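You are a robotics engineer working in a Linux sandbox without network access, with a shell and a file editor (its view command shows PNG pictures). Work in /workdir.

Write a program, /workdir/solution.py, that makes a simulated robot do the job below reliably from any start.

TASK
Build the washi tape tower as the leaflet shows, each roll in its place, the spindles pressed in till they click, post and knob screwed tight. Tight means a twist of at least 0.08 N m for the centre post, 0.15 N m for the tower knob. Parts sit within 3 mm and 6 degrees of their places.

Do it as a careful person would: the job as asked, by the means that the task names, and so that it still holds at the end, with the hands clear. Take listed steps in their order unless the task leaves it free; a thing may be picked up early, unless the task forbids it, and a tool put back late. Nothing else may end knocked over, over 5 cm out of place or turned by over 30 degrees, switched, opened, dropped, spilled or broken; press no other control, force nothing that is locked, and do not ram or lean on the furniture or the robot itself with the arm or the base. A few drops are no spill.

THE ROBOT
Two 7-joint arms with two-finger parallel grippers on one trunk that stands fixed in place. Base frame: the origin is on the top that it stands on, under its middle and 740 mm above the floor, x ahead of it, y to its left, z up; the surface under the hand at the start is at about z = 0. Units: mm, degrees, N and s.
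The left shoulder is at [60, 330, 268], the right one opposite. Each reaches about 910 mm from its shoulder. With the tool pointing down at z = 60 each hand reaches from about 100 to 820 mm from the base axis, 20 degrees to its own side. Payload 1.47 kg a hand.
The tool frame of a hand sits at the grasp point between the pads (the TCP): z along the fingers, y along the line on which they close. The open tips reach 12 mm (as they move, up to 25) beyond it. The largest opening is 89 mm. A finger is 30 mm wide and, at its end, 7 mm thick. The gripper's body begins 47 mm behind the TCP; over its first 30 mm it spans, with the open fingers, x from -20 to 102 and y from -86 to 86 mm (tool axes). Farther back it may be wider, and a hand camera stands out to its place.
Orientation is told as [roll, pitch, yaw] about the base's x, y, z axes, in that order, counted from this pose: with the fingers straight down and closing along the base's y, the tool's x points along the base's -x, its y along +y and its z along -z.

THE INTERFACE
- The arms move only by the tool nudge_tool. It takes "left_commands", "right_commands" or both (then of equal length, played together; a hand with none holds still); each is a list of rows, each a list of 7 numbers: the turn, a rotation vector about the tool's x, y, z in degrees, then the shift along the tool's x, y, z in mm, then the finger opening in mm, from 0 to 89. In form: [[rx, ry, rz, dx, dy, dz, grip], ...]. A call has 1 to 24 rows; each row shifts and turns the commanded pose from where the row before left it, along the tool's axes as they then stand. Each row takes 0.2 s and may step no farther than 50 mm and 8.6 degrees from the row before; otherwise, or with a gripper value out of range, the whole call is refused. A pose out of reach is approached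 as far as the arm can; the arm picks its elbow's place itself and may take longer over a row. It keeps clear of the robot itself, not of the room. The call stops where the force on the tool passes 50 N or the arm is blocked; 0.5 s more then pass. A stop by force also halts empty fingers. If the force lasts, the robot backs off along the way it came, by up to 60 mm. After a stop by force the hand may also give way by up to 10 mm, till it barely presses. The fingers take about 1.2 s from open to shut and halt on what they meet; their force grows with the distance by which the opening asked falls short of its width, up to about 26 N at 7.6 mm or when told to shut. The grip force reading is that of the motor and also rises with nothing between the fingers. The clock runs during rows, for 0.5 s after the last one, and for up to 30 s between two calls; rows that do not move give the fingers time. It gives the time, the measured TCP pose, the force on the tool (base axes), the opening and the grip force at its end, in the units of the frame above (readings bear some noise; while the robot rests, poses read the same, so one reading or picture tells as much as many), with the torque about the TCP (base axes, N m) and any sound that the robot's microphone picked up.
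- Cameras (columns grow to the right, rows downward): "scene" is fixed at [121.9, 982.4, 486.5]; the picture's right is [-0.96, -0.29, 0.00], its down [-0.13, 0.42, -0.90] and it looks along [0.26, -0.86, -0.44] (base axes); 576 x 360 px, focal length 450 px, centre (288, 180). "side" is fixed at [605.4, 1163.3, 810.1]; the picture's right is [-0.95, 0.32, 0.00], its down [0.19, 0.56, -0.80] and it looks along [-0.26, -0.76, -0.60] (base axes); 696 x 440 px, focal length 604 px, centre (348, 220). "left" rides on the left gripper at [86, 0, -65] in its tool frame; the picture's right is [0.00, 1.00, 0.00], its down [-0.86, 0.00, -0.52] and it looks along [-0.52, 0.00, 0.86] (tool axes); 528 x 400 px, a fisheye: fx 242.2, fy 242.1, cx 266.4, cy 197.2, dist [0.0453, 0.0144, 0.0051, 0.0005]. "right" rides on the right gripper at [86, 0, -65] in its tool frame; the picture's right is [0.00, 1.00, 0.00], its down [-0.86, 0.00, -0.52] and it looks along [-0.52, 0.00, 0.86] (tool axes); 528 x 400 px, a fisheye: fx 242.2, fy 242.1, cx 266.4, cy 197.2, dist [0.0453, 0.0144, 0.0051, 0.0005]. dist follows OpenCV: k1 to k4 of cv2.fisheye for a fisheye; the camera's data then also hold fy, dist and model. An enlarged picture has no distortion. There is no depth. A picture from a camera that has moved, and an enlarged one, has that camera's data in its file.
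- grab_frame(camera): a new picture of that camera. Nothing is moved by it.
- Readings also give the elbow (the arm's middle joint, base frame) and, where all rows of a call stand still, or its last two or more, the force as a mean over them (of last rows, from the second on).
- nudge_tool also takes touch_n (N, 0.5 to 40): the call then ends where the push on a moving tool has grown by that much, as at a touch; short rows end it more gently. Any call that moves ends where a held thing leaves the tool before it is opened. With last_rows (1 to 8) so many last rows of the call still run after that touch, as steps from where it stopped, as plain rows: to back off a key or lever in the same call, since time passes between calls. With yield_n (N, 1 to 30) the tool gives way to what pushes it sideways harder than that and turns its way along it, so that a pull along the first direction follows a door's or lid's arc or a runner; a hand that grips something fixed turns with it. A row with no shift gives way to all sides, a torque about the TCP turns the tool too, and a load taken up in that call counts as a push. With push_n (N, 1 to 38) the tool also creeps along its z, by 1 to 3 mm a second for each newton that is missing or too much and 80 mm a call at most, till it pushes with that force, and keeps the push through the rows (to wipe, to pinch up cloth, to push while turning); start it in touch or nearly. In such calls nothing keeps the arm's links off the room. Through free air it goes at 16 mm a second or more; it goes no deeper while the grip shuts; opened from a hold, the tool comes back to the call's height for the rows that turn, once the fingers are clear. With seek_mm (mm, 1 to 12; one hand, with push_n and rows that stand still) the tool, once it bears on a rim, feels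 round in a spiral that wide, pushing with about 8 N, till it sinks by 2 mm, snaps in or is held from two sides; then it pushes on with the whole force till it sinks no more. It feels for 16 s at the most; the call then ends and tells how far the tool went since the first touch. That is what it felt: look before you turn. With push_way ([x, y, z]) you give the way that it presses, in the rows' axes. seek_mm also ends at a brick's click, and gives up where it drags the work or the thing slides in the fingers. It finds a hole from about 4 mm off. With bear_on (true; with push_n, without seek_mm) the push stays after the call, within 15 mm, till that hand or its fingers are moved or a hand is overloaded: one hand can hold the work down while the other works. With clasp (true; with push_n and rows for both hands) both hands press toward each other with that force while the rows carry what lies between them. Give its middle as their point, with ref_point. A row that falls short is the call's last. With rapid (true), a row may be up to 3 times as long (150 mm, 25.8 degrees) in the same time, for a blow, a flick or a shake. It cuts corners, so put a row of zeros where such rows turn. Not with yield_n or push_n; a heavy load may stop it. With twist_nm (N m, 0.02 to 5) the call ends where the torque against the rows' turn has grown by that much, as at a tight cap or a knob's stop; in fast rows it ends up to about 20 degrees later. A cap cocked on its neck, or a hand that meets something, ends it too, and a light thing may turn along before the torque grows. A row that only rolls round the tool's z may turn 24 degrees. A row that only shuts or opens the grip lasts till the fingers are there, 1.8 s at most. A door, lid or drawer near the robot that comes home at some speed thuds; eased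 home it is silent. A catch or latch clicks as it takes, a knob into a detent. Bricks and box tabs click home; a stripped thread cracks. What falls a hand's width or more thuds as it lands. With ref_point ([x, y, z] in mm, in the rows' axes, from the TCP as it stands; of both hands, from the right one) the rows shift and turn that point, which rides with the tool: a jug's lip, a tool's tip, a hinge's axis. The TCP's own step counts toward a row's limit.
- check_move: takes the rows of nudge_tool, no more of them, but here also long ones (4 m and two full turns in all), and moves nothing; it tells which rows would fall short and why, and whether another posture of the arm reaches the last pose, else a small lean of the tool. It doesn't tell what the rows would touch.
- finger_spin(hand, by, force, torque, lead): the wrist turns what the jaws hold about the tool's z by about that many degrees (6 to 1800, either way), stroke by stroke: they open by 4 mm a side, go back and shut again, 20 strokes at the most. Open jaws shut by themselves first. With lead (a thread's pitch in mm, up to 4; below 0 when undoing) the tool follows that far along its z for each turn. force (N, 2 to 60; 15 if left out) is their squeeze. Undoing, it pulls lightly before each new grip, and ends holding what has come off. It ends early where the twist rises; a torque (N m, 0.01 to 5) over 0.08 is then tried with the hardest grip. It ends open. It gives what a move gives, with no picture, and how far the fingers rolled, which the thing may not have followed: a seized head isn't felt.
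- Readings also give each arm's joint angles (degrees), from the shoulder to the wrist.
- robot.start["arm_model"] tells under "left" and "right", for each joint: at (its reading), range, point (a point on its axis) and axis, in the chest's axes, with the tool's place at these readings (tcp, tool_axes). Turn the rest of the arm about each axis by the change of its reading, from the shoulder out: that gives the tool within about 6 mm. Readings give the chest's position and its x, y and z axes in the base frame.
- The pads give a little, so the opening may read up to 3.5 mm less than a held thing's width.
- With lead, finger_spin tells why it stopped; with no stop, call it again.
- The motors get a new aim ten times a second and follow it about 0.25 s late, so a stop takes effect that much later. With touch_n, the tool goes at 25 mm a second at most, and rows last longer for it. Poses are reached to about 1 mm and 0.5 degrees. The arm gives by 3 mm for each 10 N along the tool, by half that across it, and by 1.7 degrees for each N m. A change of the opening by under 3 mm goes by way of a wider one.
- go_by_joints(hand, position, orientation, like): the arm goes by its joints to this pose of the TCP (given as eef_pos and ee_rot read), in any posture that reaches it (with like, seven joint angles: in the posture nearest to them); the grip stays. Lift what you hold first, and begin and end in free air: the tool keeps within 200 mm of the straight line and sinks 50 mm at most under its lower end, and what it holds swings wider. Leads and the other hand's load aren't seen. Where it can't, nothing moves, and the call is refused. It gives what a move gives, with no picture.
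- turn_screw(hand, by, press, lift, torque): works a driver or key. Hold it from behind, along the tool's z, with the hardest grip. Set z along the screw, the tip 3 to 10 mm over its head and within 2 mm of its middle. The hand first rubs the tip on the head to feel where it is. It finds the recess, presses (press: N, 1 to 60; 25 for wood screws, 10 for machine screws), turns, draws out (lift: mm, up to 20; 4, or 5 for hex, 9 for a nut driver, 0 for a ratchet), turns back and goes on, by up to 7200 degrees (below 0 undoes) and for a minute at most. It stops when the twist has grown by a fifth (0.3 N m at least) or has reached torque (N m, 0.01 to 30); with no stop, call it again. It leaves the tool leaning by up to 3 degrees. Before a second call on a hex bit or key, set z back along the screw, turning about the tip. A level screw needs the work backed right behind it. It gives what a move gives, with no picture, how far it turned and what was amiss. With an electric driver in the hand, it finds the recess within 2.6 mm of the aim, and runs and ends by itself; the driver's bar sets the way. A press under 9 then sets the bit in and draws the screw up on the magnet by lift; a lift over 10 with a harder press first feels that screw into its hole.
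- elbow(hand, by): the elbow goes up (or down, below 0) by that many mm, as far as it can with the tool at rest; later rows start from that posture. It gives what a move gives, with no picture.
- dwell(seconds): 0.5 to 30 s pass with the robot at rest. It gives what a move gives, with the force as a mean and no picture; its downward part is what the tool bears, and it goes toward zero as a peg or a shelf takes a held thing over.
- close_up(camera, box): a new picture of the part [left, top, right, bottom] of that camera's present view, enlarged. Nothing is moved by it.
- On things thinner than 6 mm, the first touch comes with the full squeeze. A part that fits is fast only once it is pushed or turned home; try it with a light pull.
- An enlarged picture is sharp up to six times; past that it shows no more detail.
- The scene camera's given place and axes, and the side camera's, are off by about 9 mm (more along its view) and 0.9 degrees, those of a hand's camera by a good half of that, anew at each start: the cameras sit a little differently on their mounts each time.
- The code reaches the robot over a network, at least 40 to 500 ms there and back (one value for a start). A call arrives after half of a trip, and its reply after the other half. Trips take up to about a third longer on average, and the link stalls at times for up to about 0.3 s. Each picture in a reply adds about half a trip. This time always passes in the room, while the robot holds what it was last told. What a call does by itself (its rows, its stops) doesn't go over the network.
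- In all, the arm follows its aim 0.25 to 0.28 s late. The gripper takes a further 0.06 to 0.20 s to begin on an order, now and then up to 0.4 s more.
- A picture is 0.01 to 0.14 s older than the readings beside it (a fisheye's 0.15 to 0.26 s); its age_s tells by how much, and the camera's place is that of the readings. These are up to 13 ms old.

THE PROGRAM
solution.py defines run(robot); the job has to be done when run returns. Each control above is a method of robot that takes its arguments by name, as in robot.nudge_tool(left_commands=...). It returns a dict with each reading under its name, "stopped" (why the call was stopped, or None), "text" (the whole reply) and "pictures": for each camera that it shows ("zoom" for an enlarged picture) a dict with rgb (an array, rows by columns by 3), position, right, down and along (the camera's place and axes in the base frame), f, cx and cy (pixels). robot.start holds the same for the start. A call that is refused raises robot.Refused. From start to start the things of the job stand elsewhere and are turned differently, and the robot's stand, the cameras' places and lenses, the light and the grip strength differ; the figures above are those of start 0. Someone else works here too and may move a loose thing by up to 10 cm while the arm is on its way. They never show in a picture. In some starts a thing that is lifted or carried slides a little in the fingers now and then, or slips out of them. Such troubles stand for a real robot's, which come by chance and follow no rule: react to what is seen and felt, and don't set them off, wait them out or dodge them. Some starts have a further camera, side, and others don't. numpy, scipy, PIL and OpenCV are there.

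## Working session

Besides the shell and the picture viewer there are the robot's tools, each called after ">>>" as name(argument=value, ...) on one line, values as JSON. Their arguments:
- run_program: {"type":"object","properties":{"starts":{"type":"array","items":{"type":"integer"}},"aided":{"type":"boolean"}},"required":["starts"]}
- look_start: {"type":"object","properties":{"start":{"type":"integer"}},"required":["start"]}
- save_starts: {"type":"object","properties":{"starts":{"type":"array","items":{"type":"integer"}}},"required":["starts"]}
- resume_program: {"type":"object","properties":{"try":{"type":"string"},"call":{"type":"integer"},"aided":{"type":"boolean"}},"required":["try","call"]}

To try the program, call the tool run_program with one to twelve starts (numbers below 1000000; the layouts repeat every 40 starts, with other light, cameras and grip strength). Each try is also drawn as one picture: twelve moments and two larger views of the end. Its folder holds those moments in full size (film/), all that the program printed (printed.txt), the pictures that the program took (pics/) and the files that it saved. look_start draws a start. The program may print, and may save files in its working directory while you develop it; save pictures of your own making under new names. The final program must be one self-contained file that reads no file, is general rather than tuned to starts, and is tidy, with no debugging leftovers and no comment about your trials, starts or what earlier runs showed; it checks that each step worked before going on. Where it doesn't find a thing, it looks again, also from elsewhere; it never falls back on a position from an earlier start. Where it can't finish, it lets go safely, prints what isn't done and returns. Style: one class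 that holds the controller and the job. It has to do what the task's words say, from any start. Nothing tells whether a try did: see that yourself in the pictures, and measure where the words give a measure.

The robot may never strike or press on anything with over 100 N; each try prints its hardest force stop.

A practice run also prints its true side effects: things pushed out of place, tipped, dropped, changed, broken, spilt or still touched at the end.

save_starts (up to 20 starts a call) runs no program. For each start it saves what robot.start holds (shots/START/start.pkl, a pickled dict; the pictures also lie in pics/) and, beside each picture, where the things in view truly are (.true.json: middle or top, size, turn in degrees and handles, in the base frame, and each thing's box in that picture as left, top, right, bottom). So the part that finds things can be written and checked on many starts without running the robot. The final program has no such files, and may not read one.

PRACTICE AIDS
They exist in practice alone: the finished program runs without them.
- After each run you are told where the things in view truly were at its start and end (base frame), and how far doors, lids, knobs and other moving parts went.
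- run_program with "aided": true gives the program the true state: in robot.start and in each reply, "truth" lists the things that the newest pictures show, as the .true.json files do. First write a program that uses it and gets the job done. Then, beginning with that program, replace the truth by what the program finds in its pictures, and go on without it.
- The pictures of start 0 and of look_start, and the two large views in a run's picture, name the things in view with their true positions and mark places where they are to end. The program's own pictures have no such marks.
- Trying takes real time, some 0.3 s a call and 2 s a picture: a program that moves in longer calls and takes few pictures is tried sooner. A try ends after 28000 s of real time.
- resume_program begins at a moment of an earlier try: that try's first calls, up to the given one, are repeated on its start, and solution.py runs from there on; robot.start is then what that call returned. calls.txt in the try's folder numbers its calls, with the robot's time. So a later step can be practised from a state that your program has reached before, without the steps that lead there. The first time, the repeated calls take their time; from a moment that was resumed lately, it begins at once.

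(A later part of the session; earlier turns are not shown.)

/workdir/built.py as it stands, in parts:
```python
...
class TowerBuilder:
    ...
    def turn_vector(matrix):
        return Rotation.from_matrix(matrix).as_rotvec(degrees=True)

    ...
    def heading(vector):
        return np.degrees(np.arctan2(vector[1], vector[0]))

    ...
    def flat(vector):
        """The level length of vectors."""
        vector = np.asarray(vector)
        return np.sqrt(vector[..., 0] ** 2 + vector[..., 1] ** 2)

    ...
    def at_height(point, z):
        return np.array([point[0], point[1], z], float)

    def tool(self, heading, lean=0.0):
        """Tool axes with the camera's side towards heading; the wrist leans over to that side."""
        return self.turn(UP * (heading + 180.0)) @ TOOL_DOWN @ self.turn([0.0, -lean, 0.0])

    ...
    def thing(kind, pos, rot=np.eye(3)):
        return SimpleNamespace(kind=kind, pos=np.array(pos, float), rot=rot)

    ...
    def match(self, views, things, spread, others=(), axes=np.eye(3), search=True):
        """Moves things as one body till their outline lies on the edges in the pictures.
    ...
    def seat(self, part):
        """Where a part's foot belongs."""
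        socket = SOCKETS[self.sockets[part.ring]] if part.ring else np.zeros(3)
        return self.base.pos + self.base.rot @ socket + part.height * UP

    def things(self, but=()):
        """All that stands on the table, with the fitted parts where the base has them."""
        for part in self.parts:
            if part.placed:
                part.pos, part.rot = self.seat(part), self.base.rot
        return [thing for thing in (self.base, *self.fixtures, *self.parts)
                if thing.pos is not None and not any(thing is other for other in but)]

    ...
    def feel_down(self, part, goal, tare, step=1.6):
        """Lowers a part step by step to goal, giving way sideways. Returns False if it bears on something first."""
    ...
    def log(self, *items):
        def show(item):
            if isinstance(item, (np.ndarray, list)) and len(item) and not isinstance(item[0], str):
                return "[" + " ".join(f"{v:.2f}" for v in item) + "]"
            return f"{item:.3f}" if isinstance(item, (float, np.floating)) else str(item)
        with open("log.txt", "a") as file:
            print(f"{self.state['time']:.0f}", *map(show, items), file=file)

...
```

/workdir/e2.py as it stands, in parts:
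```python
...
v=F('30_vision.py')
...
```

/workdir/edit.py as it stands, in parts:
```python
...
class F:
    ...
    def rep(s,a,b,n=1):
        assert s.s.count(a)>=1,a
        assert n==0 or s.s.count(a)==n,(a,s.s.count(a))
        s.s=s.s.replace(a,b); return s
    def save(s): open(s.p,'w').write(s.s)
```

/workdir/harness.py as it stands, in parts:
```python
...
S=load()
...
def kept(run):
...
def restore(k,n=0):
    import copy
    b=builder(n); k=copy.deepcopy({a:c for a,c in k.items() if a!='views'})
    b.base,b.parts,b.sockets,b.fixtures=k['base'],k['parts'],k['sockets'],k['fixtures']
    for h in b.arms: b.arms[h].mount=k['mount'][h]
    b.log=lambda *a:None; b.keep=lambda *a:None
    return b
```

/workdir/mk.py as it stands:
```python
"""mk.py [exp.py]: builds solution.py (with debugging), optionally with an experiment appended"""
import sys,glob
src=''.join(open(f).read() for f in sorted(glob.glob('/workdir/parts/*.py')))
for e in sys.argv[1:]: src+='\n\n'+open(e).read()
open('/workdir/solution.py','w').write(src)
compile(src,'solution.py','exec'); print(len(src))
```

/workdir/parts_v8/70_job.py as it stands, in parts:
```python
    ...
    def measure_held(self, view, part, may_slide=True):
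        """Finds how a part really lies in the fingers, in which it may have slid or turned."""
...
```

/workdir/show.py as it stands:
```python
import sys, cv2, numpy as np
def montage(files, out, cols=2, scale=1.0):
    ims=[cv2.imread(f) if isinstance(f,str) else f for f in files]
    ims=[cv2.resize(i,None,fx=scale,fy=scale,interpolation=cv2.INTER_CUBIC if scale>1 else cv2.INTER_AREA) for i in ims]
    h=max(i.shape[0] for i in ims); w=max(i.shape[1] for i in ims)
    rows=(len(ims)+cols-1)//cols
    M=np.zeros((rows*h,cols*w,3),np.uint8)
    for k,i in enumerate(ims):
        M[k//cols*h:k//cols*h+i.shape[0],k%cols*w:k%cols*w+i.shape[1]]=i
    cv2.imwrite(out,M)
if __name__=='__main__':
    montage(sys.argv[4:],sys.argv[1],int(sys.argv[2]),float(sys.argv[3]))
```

View /workdir/v/t30.png

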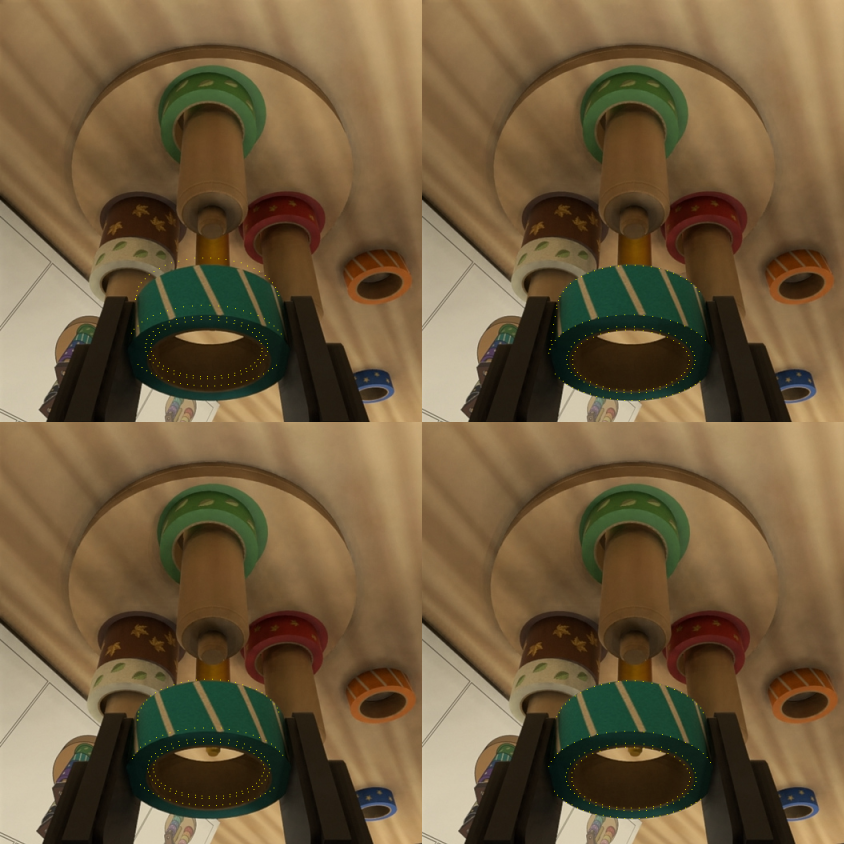

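```bash
cd /workdir && cat > t31.py <<'E'
from harness import *
import os,sys
runs=sorted(d for d in os.listdir('runs') if d[:3] in sys.argv[1].split(',') and os.path.exists(f'runs/{d}/kept.pkl'))
for run in runs:
  for k in kept(run):
    if k['tag']!='present': continue
    b=restore(k); v=k['views'][0]
    part=[p for p in b.parts if p.name==k['things'][0].name][0]
    others=b.things(but=[part]); roll=0.5*(part.kind=='plate')
    axes=b.tool(b.heading(v.tool[1][:,1])+90.0)
    best=b.thing(part.kind,part.pos,part.rot)
    least=b.match([v],[best],[.8,.4,.05,.2,.4,roll],others,axes)
    res=[]
    for drop,spread in ((0,2),(7,2),(4,6)):
        seen=b.thing(part.kind,part.pos-drop*S.UP,part.rot)
        q=b.match([v],[seen],[spread,.4,spread+1,.2,spread+1,roll],others,axes)
        res.append((q,axes.T@(seen.pos-part.pos),b.turn_vector(axes.T@seen.rot@part.rot.T@axes)[1]))
    q,d,t=max(res,key=lambda r:r[0])
    print(run,int(k['time']),part.kind.replace(' ','_'),f"{least:.2f} {q:.2f} {q-least:.2f}",(axes.T@(best.pos-part.pos)).round(1)[0],*d.round(1),round(t,1),round(v.tool[1][2,2],2),flush=True)
E
(python3 t31.py 034 > o34.txt &  python3 t31.py 033 > o33.txt; wait); cat o33.txt o34.txt | sort -k6 -n -r | head -30; wc -l o3[34].txt; cat o33.txt o34.txt | sort -k4 -n | head -12
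```

```text
034_start13 797 roll 0.28 0.56 0.29 -1.2 4.9 0.2 -5.5 -2.3 -0.96
034_start13 795 roll 0.31 0.57 0.26 -2.8 2.1 0.7 -5.0 -1.8 -0.97
034_start13 1017 roll 0.50 0.61 0.11 -0.1 -0.9 -0.2 1.3 2.8 -1.0
033_start4 380 spindle 0.52 0.62 0.10 -0.3 -0.9 -0.2 1.6 0.8 -1.0
034_start15 474 spindle 0.41 0.50 0.09 0.1 -0.9 0.2 2.5 1.3 -1.0
034_start13 326 spindle 0.44 0.52 0.09 0.2 -1.0 -0.0 2.8 1.4 -1.0
034_start13 324 spindle 0.46 0.55 0.09 -0.6 -1.9 1.0 3.3 0.7 -1.0
034_start15 424 spindle 0.49 0.57 0.08 0.2 -0.8 -0.2 2.5 1.3 -1.0
034_start15 422 spindle 0.50 0.58 0.08 -0.6 -1.7 0.1 2.4 0.5 -1.0
033_start54 949 roll 0.60 0.68 0.08 0.1 -2.0 -0.5 1.8 -1.0 -1.0
034_start15 628 roll 0.58 0.65 0.07 -0.0 -2.0 -0.8 1.8 -0.5 -1.0
034_start15 470 spindle 0.42 0.49 0.07 -0.0 -1.0 -0.2 2.1 0.5 -1.0
034_start15 377 spindle 0.47 0.54 0.07 -0.7 -1.5 0.5 1.8 0.5 -1.0
034_start11 363 spindle 0.53 0.60 0.07 -0.4 -1.0 0.3 1.3 0.8 -1.0
034_start15 379 spindle 0.45 0.51 0.06 0.7 0.0 0.1 2.0 1.2 -1.0
034_start15 1197 knob 0.51 0.57 0.06 0.5 -0.8 -0.2 1.2 -0.9 -1.0
033_start54 999 roll 0.63 0.69 0.06 -0.8 -2.4 -0.6 1.4 -0.5 -1.0
033_start54 558 spindle 0.47 0.54 0.06 -0.2 -1.0 -0.2 1.5 0.7 -1.0
034_start13 114 post 0.61 0.66 0.05 0.1 -0.9 0.9 1.9 1.7 -1.0
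034_start13 1006 roll 0.58 0.62 0.05 0.1 -1.2 -1.0 1.2 -1.3 -1.0
034_start11 470 spindle 0.58 0.63 0.05 -0.0 -0.8 0.3 1.5 0.9 -1.0
033_start4 492 spindle 0.58 0.63 0.05 -0.2 -0.8 0.2 1.6 1.1 -1.0
033_start4 382 spindle 0.50 0.55 0.05 0.5 0.0 -0.1 1.4 1.0 -1.0
033_start4 1246 knob 0.62 0.67 0.05 0.1 -0.7 -0.7 0.7 -1.3 -1.0
033_start12 838 roll 0.56 0.61 0.05 -0.0 -1.5 -0.5 1.4 -0.8 -1.0
033_start12 394 spindle 0.45 0.50 0.05 0.1 -0.5 0.1 1.8 1.3 -1.0
033_start12 392 spindle 0.51 0.56 0.05 -0.9 -1.7 -0.6 2.0 1.5 -1.0
033_start12 1078 knob 0.52 0.58 0.05 0.5 -0.4 -0.3 0.7 -1.4 -1.0
034_start15 804 roll 0.59 0.63 0.04 0.6 -0.1 0.0 0.7 0.0 -1.0
034_start15 121 post 0.63 0.67 0.04 -0.6 -1.3 -0.1 1.1 0.8 -1.0
   84 o33.txt
   88 o34.txt
  172 total
034_start13 797 roll 0.28 0.56 0.29 -1.2 4.9 0.2 -5.5 -2.3 -0.96
034_start13 795 roll 0.31 0.57 0.26 -2.8 2.1 0.7 -5.0 -1.8 -0.97
034_start13 448 spindle 0.40 0.42 0.02 -0.4 -0.6 -0.0 0.5 3.6 -0.96
033_start12 449 spindle 0.41 0.45 0.03 -0.4 -1.1 0.2 1.7 1.2 -1.0
034_start15 474 spindle 0.41 0.50 0.09 0.1 -0.9 0.2 2.5 1.3 -1.0
034_start15 470 spindle 0.42 0.49 0.07 -0.0 -1.0 -0.2 2.1 0.5 -1.0
033_start12 452 spindle 0.43 0.46 0.03 0.4 0.1 0.0 1.3 1.0 -1.0
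033_start12 969 roll 0.43 0.45 0.03 -0.5 1.4 -0.1 -0.9 1.3 -0.9
033_start12 343 spindle 0.44 0.45 0.01 -1.5 -2.0 -0.8 1.2 0.8 -1.0
033_start54 1151 roll 0.44 0.45 0.01 -0.3 -0.3 -1.0 -0.0 0.6 -1.0
034_start13 326 spindle 0.44 0.52 0.09 0.2 -1.0 -0.0 2.8 1.4 -1.0
033_start12 394 spindle 0.45 0.50 0.05 0.1 -0.5 0.1 1.8 1.3 -1.0
```

```bash
cd /workdir && cat > t32.py <<'E'
from harness import *
K=[k for k in kept('034_start13') if k['tag']=='present' and 790<k['time']<800]
for k in K:
    b=restore(k); v=k['views'][0]
    part=[p for p in b.parts if p.name==k['things'][0].name][0]
    others=b.things(but=[part]); roll=0
    axes=b.tool(b.heading(v.tool[1][:,1])+90.0)
    print(axes.round(2), v.tool[1].round(2))
    for drop,spread in ((0.0, 2.0), (3.5,2),(7.0, 2.0), (14.0, 2.0), (21.0, 2.0), (4.0, 6.0)):
      for way in (-S.UP, v.tool[1][:,2]):
        seen=b.thing(part.kind,part.pos+drop*way,part.rot)
        t=time.time(); q=b.match([v],[seen],[spread,.4,spread+1,.2,spread+1,roll],others,axes)
        print(drop,spread,round(q,2),(seen.pos-part.pos)[2].round(1),(axes.T@(seen.pos-part.pos)).round(1),b.turn_vector(axes.T@seen.rot@part.rot.T@axes)[1].round(1), round(time.time()-t,2))
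E
python3 t32.py; grep -h SLID runs/0[23]*/log.txt | head -40
```

```text
[[-0.48 -0.88  0.  ]
 [-0.88  0.48  0.  ]
 [ 0.    0.   -1.  ]] [[-0.46 -0.88  0.12]
 [-0.85  0.48  0.23]
 [-0.26  0.   -0.97]]
0.0 2.0 0.57 5.0 [ 2.1  0.7 -5. ] -1.8 0.03
0.0 2.0 0.57 5.0 [ 2.1  0.7 -5. ] -1.8 0.02
3.5 2 0.52 3.6 [-0.8  0.6 -3.6] -2.8 0.02
3.5 2 0.55 4.6 [ 1.4  0.5 -4.6] -2.0 0.02
7.0 2.0 0.3 -12.0 [-0.4  0.3 12. ] -1.6 0.02
7.0 2.0 0.27 -13.1 [-3.3 -0.3 13.1] -3.9 0.02
14.0 2.0 0.3 -12.4 [-0.9  0.4 12.4] -1.8 0.03
14.0 2.0 0.29 -15.8 [-2.9  0.2 15.8] 1.2 0.02
21.0 2.0 0.27 -16.3 [-1.7  0.4 16.3] -6.2 0.02
21.0 2.0 0.3 -16.4 [-3.7  0.3 16.4] 0.9 0.02
4.0 6.0 0.56 5.0 [ 2.2  0.6 -5. ] -1.7 0.03
4.0 6.0 0.56 5.0 [ 2.1  0.6 -5. ] -1.8 0.03
[[-0.48 -0.88  0.  ]
 [-0.88  0.48  0.  ]
 [ 0.    0.   -1.  ]] [[-0.46 -0.88  0.12]
 [-0.85  0.48  0.24]
 [-0.27  0.01 -0.96]]
0.0 2.0 0.56 5.5 [ 4.9  0.2 -5.5] -2.3 0.03
0.0 2.0 0.56 5.5 [ 4.9  0.2 -5.5] -2.3 0.03
3.5 2 0.5 4.1 [ 2.   0.1 -4.1] -3.4 0.02
3.5 2 0.51 4.1 [ 2.   0.1 -4.1] -3.4 0.02
7.0 2.0 0.29 -12.3 [ 0.7 -0.  12.3] -2.8 0.02
7.0 2.0 0.38 2.5 [-4.2 -0.1 -2.5] 0.7 0.02
14.0 2.0 0.29 -14.4 [ 0.9 -0.3 14.4] 1.1 0.02
14.0 2.0 0.29 -15.7 [-1.  -0.1 15.7] 0.4 0.02
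21.0 2.0 0.27 -17.2 [-1.3  0.3 17.2] -7.5 0.03
21.0 2.0 0.27 -16.9 [-3.   0.1 16.9] -0.4 0.02
4.0 6.0 0.56 5.6 [ 5.   0.2 -5.6] -2.3 0.03
4.0 6.0 0.57 5.6 [ 5.   0.2 -5.6] -2.3 0.03
496 SLID [0.39 0.59 3.27] 0.573
151 SLID [2.44 -0.27 -2.67] 0.733
532 SLID [-2.03 -0.58 2.23] 0.570
600 SLID [-0.13 -0.03 2.54] 0.550
605 SLID [-2.54 -0.44 2.08] 0.658
139 SLID [-1.71 -1.21 2.56] [-0.35 5.90 -0.01] 0.469
139 SLID [-2.43 -1.28 21.58] [0.17 1.34 0.00] 0.713
166 SLID [-2.63 -0.36 22.64] [0.01 1.86 0.00] 0.637
480 SLID [-1.68 -0.39 6.48] [0.16 0.87 0.00] 0.651
110 SLID [-1.48 -0.70 17.48] [0.09 0.82 -0.00] 0.731
```

```bash
cd /workdir && cat > t33.py <<'E'
import re,glob,numpy as np
rows=[]
for f in glob.glob('runs/02[6-8]_*/log.txt')+glob.glob('runs/03[34]_*/log.txt'):
    for l in open(f):
        m=re.match(r'(\d+) inspect (\w+) roll \[(\S+) (\S+) (\S+)\] q (\S+)',l)
        if m: rows.append((float(m[6]),np.hypot(float(m[3]),float(m[4])),float(m[5]),m[2],f[5:-8],m[1]))
print(len(rows))
for r in sorted(rows)[:25]: print("%.2f %.1f %.1f"%r[:3],*r[3:])
print()
for r in sorted(rows,key=lambda r:-r[1])[:12]: print("%.2f %.1f %.1f"%r[:3],*r[3:])
print()
for r in sorted(rows,key=lambda r:-abs(r[2]))[:8]: print("%.2f %.1f %.1f"%r[:3],*r[3:])
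E
python3 t33.py; grep -h -B1 -A2 "seated" runs/02[6-8]_*/log.txt runs/03[34]_*/log.txt | grep -B2 "inspect .* roll" | grep seated | awk '{gsub(/\]/,"",$5); print $5}' | sort -n | awk '{a[NR]=$1} END{for(i=1;i<=NR;i+=8) printf "%s ",a[i]; print ""; for(i=NR-8;i<=NR;i++) printf "%s ",a[i]}'
```

```text
203
0.23 1.7 -2.4 teal 034_start13 814
0.28 0.2 -2.9 pink 034_start15 990
0.35 0.6 -1.5 blue 028_start23 1103
0.38 3.9 -2.4 teal 034_start13 818
0.42 0.6 -0.6 pink 026_start16 1723
0.43 0.4 -0.9 pink 034_start10 1167
0.43 0.9 -0.3 pink 026_start17 1037
0.43 1.5 0.2 pink 033_start12 1002
0.43 0.6 -0.7 pink 028_start20 1190
0.44 0.9 0.3 cream 026_start17 714
0.44 0.4 0.0 yellow 033_start12 904
0.44 1.1 -0.5 pink 034_start15 1053
0.44 0.5 -0.4 yellow 026_start17 951
0.45 1.9 -0.2 orange 028_start27 866
0.45 1.2 -0.9 orange 026_start16 812
0.45 1.8 -0.6 purple 026_start16 1685
0.45 0.3 -0.1 yellow 034_start10 1064
0.45 0.3 -0.5 yellow 026_start16 1647
0.45 0.0 -0.3 yellow 033_start46 1040
0.45 0.8 -0.6 pink 026_start18 1107
0.45 0.9 -1.1 pink 033_start46 1129
0.46 0.5 -0.3 yellow 028_start20 1029
0.46 0.7 -0.8 yellow 028_start23 1266
0.46 1.3 -0.3 purple 028_start27 1088
0.46 1.2 0.0 pink 028_start27 1130

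0.38 3.9 -2.4 teal 034_start13 818
0.55 2.4 -0.7 green 028_start23 757
0.56 2.2 -0.7 green 028_start23 778
0.52 2.1 1.4 pink 033_start12 989
0.56 2.1 -1.6 brown 034_start15 555
0.53 2.1 -1.9 brown 028_start27 583
0.54 2.0 -1.1 teal 026_start16 768
0.58 2.0 -1.5 brown 028_start26 490
0.56 2.0 -1.6 brown 026_start17 566
0.68 1.9 -1.1 blue 033_start54 1024
0.45 1.9 -0.2 orange 028_start27 866
0.55 1.9 -1.4 teal 028_start26 668

0.28 0.2 -2.9 pink 034_start15 990
0.60 1.6 -2.6 black 026_start17 851
0.65 1.6 -2.6 black 028_start23 1060
0.73 0.7 -2.5 black 033_start46 945
0.55 1.9 -2.5 black 028_start27 916
0.76 0.8 -2.5 black 033_start54 972
0.38 3.9 -2.4 teal 034_start13 818
0.61 1.3 -2.4 black 028_start20 927
-0.38 -0.18 -0.11 0.01 0.09 0.12 0.16 0.20 0.24 0.29 0.33 0.38 0.47 0.56 0.64 0.68 0.74 0.82 0.97 1.13 1.54 1.96 2.62 
2.61 2.62 2.65 2.93 2.96 3.05 3.60 3.62 45.18 
```

```bash
cd /workdir && cat > e50.py <<'E'
from edit import F
F('70_job').rep('''            turned = np.linalg.norm(self.turn_vector(seen.rot @ part.rot.T))
            if quality > max(least + 0.06, 0.44) and max(part.pos[2] - seen.pos[2], turned) > 4.0:
''','''            far = max(part.pos[2] - seen.pos[2], np.linalg.norm(self.turn_vector(seen.rot @ part.rot.T))) > 4.0
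            if quality > max(least + (0.06 if far else 0.14), 0.44):
''').rep('''            if self.feel_down(part, self.at_height(self.seat(part), 75.0), tare, 3.5):
''','''            if self.feel_down(part, self.at_height(self.seat(part), 74.0), tare, 3.5):
''').rep('''            if part.pos[2] > 76.0:
''','''            if part.pos[2] > 68.0:
''').rep('''            if quality > least:
                return seen.pos[2]''','''            if quality > least and self.flat(seen.pos - self.seat(part)) < 3.0:
                return seen.pos[2]''').save()
E
cat edit.py; PYTHONPATH=. python3 e50.py; diff -r parts parts_v8; grep -h "inspect" runs/02[6-8]_*/log.txt runs/03[34]_*/log.txt | grep -v roll | sed -E 's/.*inspect (.*) \[(\S+) (\S+) (\S+)\] q (\S+)/\2 \3 \4 \5 \1/' | awk '{printf "%.2f %s\n", sqrt($1*$1+$2*$2), $0}' | sort -n -r | head -8
```

```text
import re
class F:
    def __init__(s,name): s.p='/workdir/parts/'+name; s.s=open(s.p).read()
    def sub(s,name,new):
        m=re.search(r'    (@staticmethod\n    )?def '+name+r'\(.*?(?=\n    def |\n    @|\n    # ---|\Z)',s.s,re.S)
        assert m,name
        s.s=s.s[:m.start()]+(new.strip('\n')+'\n' if new.strip() else '')+s.s[m.end()+(0 if new.strip() else 1):]; return s
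    def rep(s,a,b,n=1):
        assert s.s.count(a)>=1,a
        assert n==0 or s.s.count(a)==n,(a,s.s.count(a))
        s.s=s.s.replace(a,b); return s
    def save(s): open(s.p,'w').write(s.s)
1.17 1.10 -0.40 0.14 0.794 plate
1.02 1.01 0.12 0.25 0.748 plate
1.00 0.92 0.40 0.21 0.686 plate
0.96 0.81 -0.52 -0.26 0.718 plate
0.81 0.71 -0.39 -0.02 0.759 plate
0.75 0.47 0.59 -0.36 0.678 plate
0.74 0.48 -0.56 -0.06 0.757 plate
0.70 0.69 -0.11 0.04 0.737 plateTraceback (most recent call last):
  File "/workdir/e50.py", line 2, in <module>
    F('70_job').rep('''            turned = np.linalg.norm(self.turn_vector(seen.rot @ part.rot.T))
    ~^^^^^^^^^^
  File "/workdir/edit.py", line 3, in __init__
    def __init__(s,name): s.p='/workdir/parts/'+name; s.s=open(s.p).read()
                                                          ~~~~^^^^^
FileNotFoundError: [Errno 2] No such file or directory: '/workdir/parts/70_job'
```

```bash
cd /workdir && sed -i "s/F('70_job')/F('70_job.py')/" e50.py && PYTHONPATH=. python3 e50.py; diff -r parts parts_v8; cat > t34.py <<'E'
from harness import *
for k in [k for k in kept('034_start13') if k['tag']=='present' and 790<k['time']<800]:
    b=restore(k); v=k['views'][0]; b.log=print
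    part=[p for p in b.parts if p.name==k['things'][0].name][0]
    b.pose=lambda hand: v.tool; b.gap=lambda hand: v.gap
    b.measure_held(v,part)
E
python3 t34.py; python3 mk.py
```

```text
diff -r parts/70_job.py parts_v8/70_job.py
134,135c134,135
<             far = max(part.pos[2] - seen.pos[2], np.linalg.norm(self.turn_vector(seen.rot @ part.rot.T))) > 4.0
<             if quality > max(least + (0.06 if far else 0.14), 0.44):
---
>             turned = np.linalg.norm(self.turn_vector(seen.rot @ part.rot.T))
>             if quality > max(least + 0.06, 0.44) and max(part.pos[2] - seen.pos[2], turned) > 4.0:
288c288
<             if self.feel_down(part, self.at_height(self.seat(part), 74.0), tare, 3.5):
---
>             if self.feel_down(part, self.at_height(self.seat(part), 75.0), tare, 3.5):
291c291
<             if part.pos[2] > 68.0:
---
>             if part.pos[2] > 76.0:
448c448
<             if quality > least and self.flat(seen.pos - self.seat(part)) < 3.0:
---
>             if quality > least:
     held [-2.80228473  0.28264027 -0.02984328] [ 6.54170956e-02  5.65970981e-01 -2.38566171e-04] 0.30619836587260946
SLID [ 2.09285683  0.6732147  -4.97667495] [ 1.00919045e-01 -1.78288090e+00 -1.23277409e-03] 0.5671543199162463
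     held [-1.20454295 -0.03593258 -0.02026088] [ 2.65588481e-02  1.22040288e-01 -6.21182828e-06] 0.27864084474325046
SLID [ 4.90198442  0.19908419 -5.50395188] [ 7.20888448e-02 -2.32237887e+00 -8.82382652e-04] 0.5649274102640118
97439
```

>>> run_program(starts=[2,61,65,59,53,41,49,47])

```text
start 2: the program ran to its end; ended at 1646 s after 1026 calls; force stops 0; side effects: none; picture: runs/035_start2/film.png
truly, at the start (base frame, mm): tape tower base middle [425.0, 412.0, 13.0], turned -81.0 degrees; three-armed plate middle [199.0, 244.0, 5.0], turned -16.0 degrees; maple washi roll middle [298.0, 385.0, 8.0], turned 10.0 degrees; striped washi roll middle [317.0, 677.0, 8.0], turned -102.0 degrees; daisy washi roll middle [90.0, 640.0, 8.0], turned 65.0 degrees; spotted washi roll middle [555.0, 690.0, 8.0], turned 123.0 degrees; fern washi roll middle [470.0, 702.0, 8.0], turned -179.0 degrees; striped washi roll middle [416.0, 599.0, 8.0], turned 122.0 degrees; starry washi roll middle [495.0, 579.0, 8.0], turned 68.0 degrees; spotted washi roll middle [178.0, 750.0, 8.0], turned 53.0 degrees; maple washi roll middle [253.0, 780.0, 15.0], turned 129.0 degrees; fern washi roll middle [175.0, 536.0, 8.0], turned 178.0 degrees; starry washi roll middle [188.0, 419.0, 8.0], turned 16.0 degrees; centre post middle [387.0, 258.0, 46.0], turned -98.0 degrees; tape spindle middle [255.0, 623.0, 41.0], turned -87.0 degrees; tape spindle middle [229.0, 499.0, 41.0], turned -12.0 degrees
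truly, at the end (base frame, mm): tape tower base middle [436.0, 409.0, 13.0], turned -104.0 degrees; three-armed plate middle [435.0, 418.0, 86.0], turned 16.0 degrees; maple washi roll middle [423.0, 452.0, 23.0], turned -47.0 degrees; striped washi roll middle [426.0, 453.0, 38.0], turned 144.0 degrees; daisy washi roll middle [425.0, 452.0, 53.0], turned -78.0 degrees; spotted washi roll middle [425.0, 452.0, 68.0], turned 12.0 degrees; fern washi roll middle [404.0, 376.0, 23.0], turned -98.0 degrees; striped washi roll middle [405.0, 376.0, 38.0], turned 133.0 degrees; starry washi roll middle [406.0, 376.0, 53.0], turned -35.0 degrees; spotted washi roll middle [406.0, 377.0, 68.0], turned 11.0 degrees; maple washi roll middle [480.0, 397.0, 30.0], turned 63.0 degrees; fern washi roll middle [481.0, 397.0, 53.0], turned 104.0 degrees; starry washi roll middle [481.0, 397.0, 68.0], turned -16.0 degrees; centre post middle [436.0, 409.0, 57.0], turned -93.0 degrees; tape spindle middle [424.0, 453.0, 48.0], turned -38.0 degrees; tape spindle middle [481.0, 398.0, 48.0], turned -70.0 degrees
green roll: the left arm was stopped: stopped in row 17 (left hand): the held thing left the tool; the commanded pose is now the measured one
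The tower is built.

start 61: the program ran to its end; ended at 1429 s after 895 calls; force stops 0; side effects: none; picture: runs/035_start61/film.png
truly, at the start (base frame, mm): tape tower base middle [335.0, 22.0, 13.0], turned 21.0 degrees; three-armed plate middle [280.0, -170.0, 5.0], turned -90.0 degrees; maple washi roll middle [46.0, 179.0, 8.0], turned 153.0 degrees; striped washi roll middle [165.0, 113.0, 8.0], turned 142.0 degrees; daisy washi roll middle [194.0, 341.0, 8.0], turned -135.0 degrees; spotted washi roll middle [474.0, 157.0, 8.0], turned 18.0 degrees; fern washi roll middle [460.0, 231.0, 8.0], turned 55.0 degrees; striped washi roll middle [248.0, 175.0, 8.0], turned -176.0 degrees; starry washi roll middle [357.0, 295.0, 8.0], turned 170.0 degrees; spotted washi roll middle [476.0, 398.0, 8.0], turned -95.0 degrees; maple washi roll middle [255.0, 261.0, 15.0], turned -91.0 degrees; fern washi roll middle [192.0, 256.0, 8.0], turned -165.0 degrees; starry washi roll middle [566.0, 278.0, 8.0], turned 16.0 degrees; centre post middle [408.0, -150.0, 46.0], turned -81.0 degrees; tape spindle middle [487.0, -104.0, 41.0], turned 44.0 degrees; tape spindle middle [195.0, -60.0, 41.0], turned 173.0 degrees
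truly, at the end (base frame, mm): tape tower base middle [340.0, 28.0, 13.0], turned 9.0 degrees; three-armed plate middle [348.0, 25.0, 86.0], turned -111.0 degrees; maple washi roll middle [304.0, -1.0, 23.0], turned 91.0 degrees; striped washi roll middle [305.0, 0.0, 38.0], turned 72.0 degrees; daisy washi roll middle [304.0, -2.0, 53.0], turned 80.0 degrees; spotted washi roll middle [305.0, -1.0, 68.0], turned -70.0 degrees; fern washi roll middle [384.0, 11.0, 23.0], turned 79.0 degrees; striped washi roll middle [385.0, 11.0, 38.0], turned 163.0 degrees; starry washi roll middle [383.0, 10.0, 53.0], turned 155.0 degrees; spotted washi roll middle [383.0, 11.0, 68.0], turned -126.0 degrees; maple washi roll middle [333.0, 74.0, 30.0], turned 28.0 degrees; fern washi roll middle [333.0, 73.0, 53.0], turned 176.0 degrees; starry washi roll middle [333.0, 73.0, 68.0], turned -130.0 degrees; centre post middle [340.0, 28.0, 57.0], turned -95.0 degrees; tape spindle middle [383.0, 11.0, 48.0], turned 80.0 degrees; tape spindle middle [333.0, 73.0, 48.0], turned -176.0 degrees
The tower is built.

start 65: the program ran to its end; ended at 1499 s after 888 calls; force stops 0; side effects: none; picture: runs/035_start65/film.png
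truly, at the start (base frame, mm): tape tower base middle [387.0, 82.0, 13.0], turned -87.0 degrees; three-armed plate middle [193.0, -176.0, 5.0], turned 90.0 degrees; maple washi roll middle [451.0, 273.0, 8.0], turned 101.0 degrees; striped washi roll middle [210.0, -12.0, 8.0], turned -139.0 degrees; daisy washi roll middle [315.0, 296.0, 8.0], turned 94.0 degrees; spotted washi roll middle [466.0, 206.0, 8.0], turned -84.0 degrees; fern washi roll middle [309.0, 223.0, 8.0], turned -78.0 degrees; striped washi roll middle [210.0, 176.0, 8.0], turned 102.0 degrees; starry washi roll middle [462.0, 360.0, 8.0], turned -93.0 degrees; spotted washi roll middle [127.0, 58.0, 8.0], turned -30.0 degrees; maple washi roll middle [220.0, 362.0, 15.0], turned 75.0 degrees; fern washi roll middle [254.0, 104.0, 8.0], turned -127.0 degrees; starry washi roll middle [100.0, 155.0, 8.0], turned -120.0 degrees; centre post middle [403.0, -129.0, 46.0], turned -107.0 degrees; tape spindle middle [459.0, -287.0, 41.0], turned 76.0 degrees; tape spindle middle [325.0, -250.0, 41.0], turned -67.0 degrees
truly, at the end (base frame, mm): tape tower base middle [404.0, 75.0, 13.0], turned -98.0 degrees; three-armed plate middle [402.0, 83.0, 86.0], turned 22.0 degrees; maple washi roll middle [387.0, 116.0, 23.0], turned 102.0 degrees; striped washi roll middle [387.0, 117.0, 38.0], turned -128.0 degrees; daisy washi roll middle [388.0, 116.0, 53.0], turned 35.0 degrees; spotted washi roll middle [388.0, 116.0, 68.0], turned -120.0 degrees; fern washi roll middle [375.0, 39.0, 23.0], turned -123.0 degrees; striped washi roll middle [376.0, 38.0, 38.0], turned 18.0 degrees; starry washi roll middle [376.0, 39.0, 53.0], turned 133.0 degrees; spotted washi roll middle [376.0, 39.0, 68.0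], turned -47.0 degrees; maple washi roll middle [450.0, 69.0, 30.0], turned 56.0 degrees; fern washi roll middle [450.0, 68.0, 53.0], turned -99.0 degrees; starry washi roll middle [449.0, 67.0, 68.0], turned -53.0 degrees; centre post middle [404.0, 75.0, 57.0], turned -100.0 degrees; tape spindle middle [376.0, 39.0, 48.0], turned 107.0 degrees; tape spindle middle [450.0, 68.0, 48.0], turned -17.0 degrees
The tower is built.

start 59: the program ran to its end; ended at 1646 s after 919 calls; force stops 0; side effects: none; picture: runs/035_start59/film.png
truly, at the start (base frame, mm): tape tower base middle [388.0, -42.0, 13.0], turned -86.0 degrees; three-armed plate middle [247.0, -273.0, 5.0], turned -104.0 degrees; maple washi roll middle [394.0, 278.0, 8.0], turned -48.0 degrees; striped washi roll middle [70.0, -97.0, 8.0], turned -20.0 degrees; daisy washi roll middle [85.0, 195.0, 8.0], turned -72.0 degrees; spotted washi roll middle [256.0, 206.0, 8.0], turned 10.0 degrees; fern washi roll middle [273.0, 132.0, 8.0], turned -145.0 degrees; striped washi roll middle [204.0, -35.0, 8.0], turned 74.0 degrees; starry washi roll middle [280.0, 312.0, 8.0], turned 86.0 degrees; spotted washi roll middle [111.0, 99.0, 8.0], turned 39.0 degrees; maple washi roll middle [365.0, 138.0, 15.0], turned -135.0 degrees; fern washi roll middle [99.0, 6.0, 8.0], turned 47.0 degrees; starry washi roll middle [179.0, 260.0, 8.0], turned -159.0 degrees; centre post middle [395.0, -203.0, 46.0], turned -79.0 degrees; tape spindle middle [410.0, -417.0, 41.0], turned 85.0 degrees; tape spindle middle [230.0, -126.0, 41.0], turned 75.0 degrees
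truly, at the end (base frame, mm): tape tower base middle [405.0, -48.0, 13.0], turned -107.0 degrees; three-armed plate middle [413.0, -50.0, 86.0], turned -107.0 degrees; maple washi roll middle [395.0, -4.0, 23.0], turned -103.0 degrees; striped washi roll middle [395.0, -3.0, 38.0], turned 90.0 degrees; daisy washi roll middle [394.0, -3.0, 53.0], turned 110.0 degrees; spotted washi roll middle [394.0, -3.0, 68.0], turned -47.0 degrees; fern washi roll middle [372.0, -81.0, 23.0], turned 120.0 degrees; striped washi roll middle [371.0, -80.0, 38.0], turned 8.0 degrees; starry washi roll middle [371.0, -81.0, 53.0], turned -43.0 degrees; spotted washi roll middle [372.0, -81.0, 68.0], turned -9.0 degrees; maple washi roll middle [449.0, -61.0, 30.0], turned 73.0 degrees; fern washi roll middle [449.0, -61.0, 53.0], turned -137.0 degrees; starry washi roll middle [449.0, -61.0, 68.0], turned 51.0 degrees; centre post middle [405.0, -48.0, 57.0], turned -85.0 degrees; tape spindle middle [394.0, -3.0, 48.0], turned -157.0 degrees; tape spindle middle [449.0, -61.0, 48.0], turned 132.0 degrees
The tower is built.

start 53: the program ran to its end; ended at 1723 s after 1124 calls; force stops 0; side effects: none; picture: runs/035_start53/film.png
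truly, at the start (base frame, mm): tape tower base middle [366.0, -54.0, 13.0], turned -87.0 degrees; three-armed plate middle [243.0, -323.0, 5.0], turned -126.0 degrees; maple washi roll middle [268.0, 244.0, 8.0], turned -172.0 degrees; striped washi roll middle [303.0, 69.0, 8.0], turned 34.0 degrees; daisy washi roll middle [143.0, 99.0, 8.0], turned -122.0 degrees; spotted washi roll middle [217.0, 109.0, 8.0], turned -121.0 degrees; fern washi roll middle [483.0, 250.0, 8.0], turned -58.0 degrees; striped washi roll middle [203.0, 337.0, 8.0], turned -102.0 degrees; starry washi roll middle [351.0, 235.0, 8.0], turned -80.0 degrees; spotted washi roll middle [119.0, -5.0, 8.0], turned 61.0 degrees; maple washi roll middle [69.0, 202.0, 15.0], turned -173.0 degrees; fern washi roll middle [305.0, 324.0, 8.0], turned -173.0 degrees; starry washi roll middle [405.0, 150.0, 8.0], turned -66.0 degrees; centre post middle [413.0, -211.0, 46.0], turned -82.0 degrees; tape spindle middle [193.0, -55.0, 41.0], turned -76.0 degrees; tape spindle middle [237.0, 20.0, 41.0], turned -98.0 degrees
truly, at the end (base frame, mm): tape tower base middle [376.0, -43.0, 13.0], turned -108.0 degrees; three-armed plate middle [384.0, -45.0, 86.0], turned -108.0 degrees; maple washi roll middle [365.0, 2.0, 23.0], turned 118.0 degrees; striped washi roll middle [365.0, 2.0, 38.0], turned 4.0 degrees; daisy washi roll middle [367.0, 1.0, 53.0], turned -180.0 degrees; spotted washi roll middle [366.0, 0.0, 68.0], turned -136.0 degrees; fern washi roll middle [342.0, -74.0, 23.0], turned -110.0 degrees; striped washi roll middle [341.0, -74.0, 38.0], turned 117.0 degrees; starry washi roll middle [341.0, -75.0, 53.0], turned 166.0 degrees; spotted washi roll middle [343.0, -73.0,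 68.0], turned -74.0 degrees; maple washi roll middle [420.0, -56.0, 30.0], turned -62.0 degrees; fern washi roll middle [418.0, -57.0, 53.0], turned -178.0 degrees; starry washi roll middle [419.0, -57.0, 68.0], turned -58.0 degrees; centre post middle [376.0, -43.0, 57.0], turned -97.0 degrees; tape spindle middle [342.0, -74.0, 48.0], turned -144.0 degrees; tape spindle middle [420.0, -57.0, 48.0], turned -60.0 degrees
cream roll: it is not in the fingers
knob: a spindle has popped out
knob: a spindle has popped out
The tower is built.

start 41: the program ran to its end; ended at 2419 s after 1431 calls; force stops 0; side effects: none; picture: runs/035_start41/film.png
truly, at the start (base frame, mm): tape tower base middle [230.0, 383.0, 13.0], turned 4.0 degrees; three-armed plate middle [127.0, 165.0, 5.0], turned -16.0 degrees; maple washi roll middle [389.0, 480.0, 8.0], turned 146.0 degrees; striped washi roll middle [73.0, 433.0, 8.0], turned 89.0 degrees; daisy washi roll middle [57.0, 611.0, 8.0], turned -30.0 degrees; spotted washi roll middle [326.0, 675.0, 8.0], turned -116.0 degrees; fern washi roll middle [412.0, 816.0, 8.0], turned 173.0 degrees; striped washi roll middle [318.0, 601.0, 8.0], turned -150.0 degrees; starry washi roll middle [406.0, 640.0, 8.0], turned 168.0 degrees; spotted washi roll middle [241.0, 649.0, 8.0], turned -140.0 degrees; maple washi roll middle [234.0, 745.0, 15.0], turned 4.0 degrees; fern washi roll middle [519.0, 746.0, 8.0], turned 112.0 degrees; starry washi roll middle [240.0, 511.0, 8.0], turned -10.0 degrees; centre post middle [428.0, 288.0, 46.0], turned -92.0 degrees; tape spindle middle [388.0, 554.0, 41.0], turned 140.0 degrees; tape spindle middle [264.0, 263.0, 41.0], turned 142.0 degrees
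truly, at the end (base frame, mm): tape tower base middle [289.0, 390.0, 13.0], turned -46.0 degrees; three-armed plate middle [295.0, 396.0, 86.0], turned -46.0 degrees; maple washi roll middle [245.0, 402.0, 23.0], turned 88.0 degrees; striped washi roll middle [245.0, 403.0, 38.0], turned -16.0 degrees; daisy washi roll middle [246.0, 402.0, 53.0], turned -142.0 degrees; spotted washi roll middle [246.0, 403.0, 68.0], turned 177.0 degrees; fern washi roll middle [299.0, 345.0, 23.0], turned 44.0 degrees; striped washi roll middle [299.0, 347.0, 38.0], turned 65.0 degrees; starry washi roll middle [299.0, 347.0, 53.0], turned 65.0 degrees; spotted washi roll middle [298.0, 346.0, 68.0], turned 101.0 degrees; maple washi roll middle [323.0, 422.0, 30.0], turned -20.0 degrees; fern washi roll middle [323.0, 422.0, 53.0], turned 14.0 degrees; starry washi roll middle [322.0, 422.0, 68.0], turned -58.0 degrees; centre post middle [289.0, 390.0, 57.0], turned -108.0 degrees; tape spindle middle [299.0, 345.0, 48.0], turned 30.0 degrees; tape spindle middle [322.0, 422.0, 48.0], turned -157.0 degrees
cream roll: it is not in the fingers
yellow roll: the left arm was stopped: stopped in row 12 (left hand): the held thing left the tool; the commanded pose is now the measured one
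yellow roll: the left arm was stopped: stopped in row 10 (left hand): the held thing left the tool; the commanded pose is now the measured one
knob: a spindle has popped out
The tower is built.

start 49: the program ran to its end; ended at 1182 s after 713 calls; force stops 0; side effects: none; picture: runs/035_start49/film.png
truly, at the start (base frame, mm): tape tower base middle [408.0, 333.0, 13.0], turned -97.0 degrees; three-armed plate middle [104.0, 183.0, 5.0], turned -14.0 degrees; maple washi roll middle [153.0, 381.0, 8.0], turned -139.0 degrees; striped washi roll middle [331.0, 149.0, 8.0], turned -2.0 degrees; daisy washi roll middle [251.0, 600.0, 8.0], turned -121.0 degrees; spotted washi roll middle [345.0, 511.0, 8.0], turned -52.0 degrees; fern washi roll middle [341.0, 679.0, 8.0], turned -109.0 degrees; striped washi roll middle [276.0, 438.0, 8.0], turned 112.0 degrees; starry washi roll middle [330.0, 587.0, 8.0], turned -167.0 degrees; spotted washi roll middle [518.0, 562.0, 8.0], turned -96.0 degrees; maple washi roll middle [162.0, 621.0, 15.0], turned -160.0 degrees; fern washi roll middle [415.0, 621.0, 8.0], turned 67.0 degrees; starry washi roll middle [215.0, 513.0, 8.0], turned 158.0 degrees; centre post middle [453.0, 151.0, 46.0], turned -124.0 degrees; tape spindle middle [209.0, 195.0, 41.0], turned 43.0 degrees; tape spindle middle [263.0, 316.0, 41.0], turned 113.0 degrees
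truly, at the end (base frame, mm): tape tower base middle [404.0, 347.0, 13.0], turned -129.0 degrees; three-armed plate middle [104.0, 183.0, 5.0], turned -14.0 degrees; maple washi roll middle [68.0, 378.0, 8.0], turned -137.0 degrees; striped washi roll middle [331.0, 149.0, 8.0], turned -2.0 degrees; daisy washi roll middle [251.0, 600.0, 8.0], turned -121.0 degrees; spotted washi roll middle [345.0, 511.0, 8.0], turned -52.0 degrees; fern washi roll middle [362.0, 332.0, 23.0], turned -158.0 degrees; striped washi roll middle [276.0, 438.0, 8.0], turned 112.0 degrees; starry washi roll middle [330.0, 587.0, 8.0], turned -167.0 degrees; spotted washi roll middle [518.0, 562.0, 8.0], turned -96.0 degrees; maple washi roll middle [439.0, 318.0, 30.0], turned 91.0 degrees; fern washi roll middle [415.0, 621.0, 8.0], turned 67.0 degrees; starry washi roll middle [215.0, 513.0, 8.0], turned 158.0 degrees; centre post middle [404.0, 347.0, 57.0], turned -129.0 degrees; tape spindle middle [439.0, 319.0, 48.0], turned 46.0 degrees; tape spindle middle [361.0, 331.0, 48.0], turned -37.0 degrees
red roll: it is not in the fingers
Stopped: the red roll is not to be seen anywhere. Not done: red roll, cream roll, teal roll, orange roll, black roll, blue roll, yellow roll, purple roll, pink roll, plate, knob.

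start 47: the program ran to its end; ended at 1573 s after 1080 calls; force stops 0; side effects: none; picture: runs/035_start47/film.png
truly, at the start (base frame, mm): tape tower base middle [405.0, 22.0, 13.0], turned -91.0 degrees; three-armed plate middle [171.0, -151.0, 5.0], turned -134.0 degrees; maple washi roll middle [120.0, 116.0, 8.0], turned 43.0 degrees; striped washi roll middle [263.0, 97.0, 8.0], turned -94.0 degrees; daisy washi roll middle [257.0, 281.0, 8.0], turned 41.0 degrees; spotted washi roll middle [294.0, 180.0, 8.0], turned 105.0 degrees; fern washi roll middle [381.0, 192.0, 8.0], turned 102.0 degrees; striped washi roll middle [210.0, 192.0, 8.0], turned 164.0 degrees; starry washi roll middle [618.0, 216.0, 8.0], turned -157.0 degrees; spotted washi roll middle [507.0, 312.0, 8.0], turned 166.0 degrees; maple washi roll middle [267.0, 6.0, 15.0], turned -32.0 degrees; fern washi roll middle [178.0, -17.0, 8.0], turned 39.0 degrees; starry washi roll middle [383.0, 317.0, 8.0], turned 123.0 degrees; centre post middle [452.0, -144.0, 46.0], turned -127.0 degrees; tape spindle middle [365.0, -158.0, 41.0], turned 96.0 degrees; tape spindle middle [431.0, -215.0, 41.0], turned 3.0 degrees
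truly, at the end (base frame, mm): tape tower base middle [401.0, 15.0, 13.0], turned -122.0 degrees; three-armed plate middle [394.0, 11.0, 86.0], turned 118.0 degrees; maple washi roll middle [403.0, 61.0, 23.0], turned 41.0 degrees; striped washi roll middle [403.0, 61.0, 38.0], turned -117.0 degrees; daisy washi roll middle [402.0, 62.0, 53.0], turned 142.0 degrees; spotted washi roll middle [403.0, 59.0, 68.0], turned 59.0 degrees; fern washi roll middle [359.0, -8.0, 23.0], turned -26.0 degrees; striped washi roll middle [359.0, -7.0, 38.0], turned 55.0 degrees; starry washi roll middle [361.0, -7.0, 53.0], turned -159.0 degrees; spotted washi roll middle [361.0, -8.0, 68.0], turned 22.0 degrees; maple washi roll middle [440.0, -11.0, 30.0], turned -19.0 degrees; fern washi roll middle [438.0, -9.0, 53.0], turned -128.0 degrees; starry washi roll middle [440.0, -10.0, 68.0], turned 79.0 degrees; centre post middle [401.0, 15.0, 57.0], turned -148.0 degrees; tape spindle middle [440.0, -9.0, 48.0], turned 124.0 degrees; tape spindle middle [360.0, -7.0, 48.0], turned -91.0 degrees
cream roll: it is not in the fingers
The tower is built.
```

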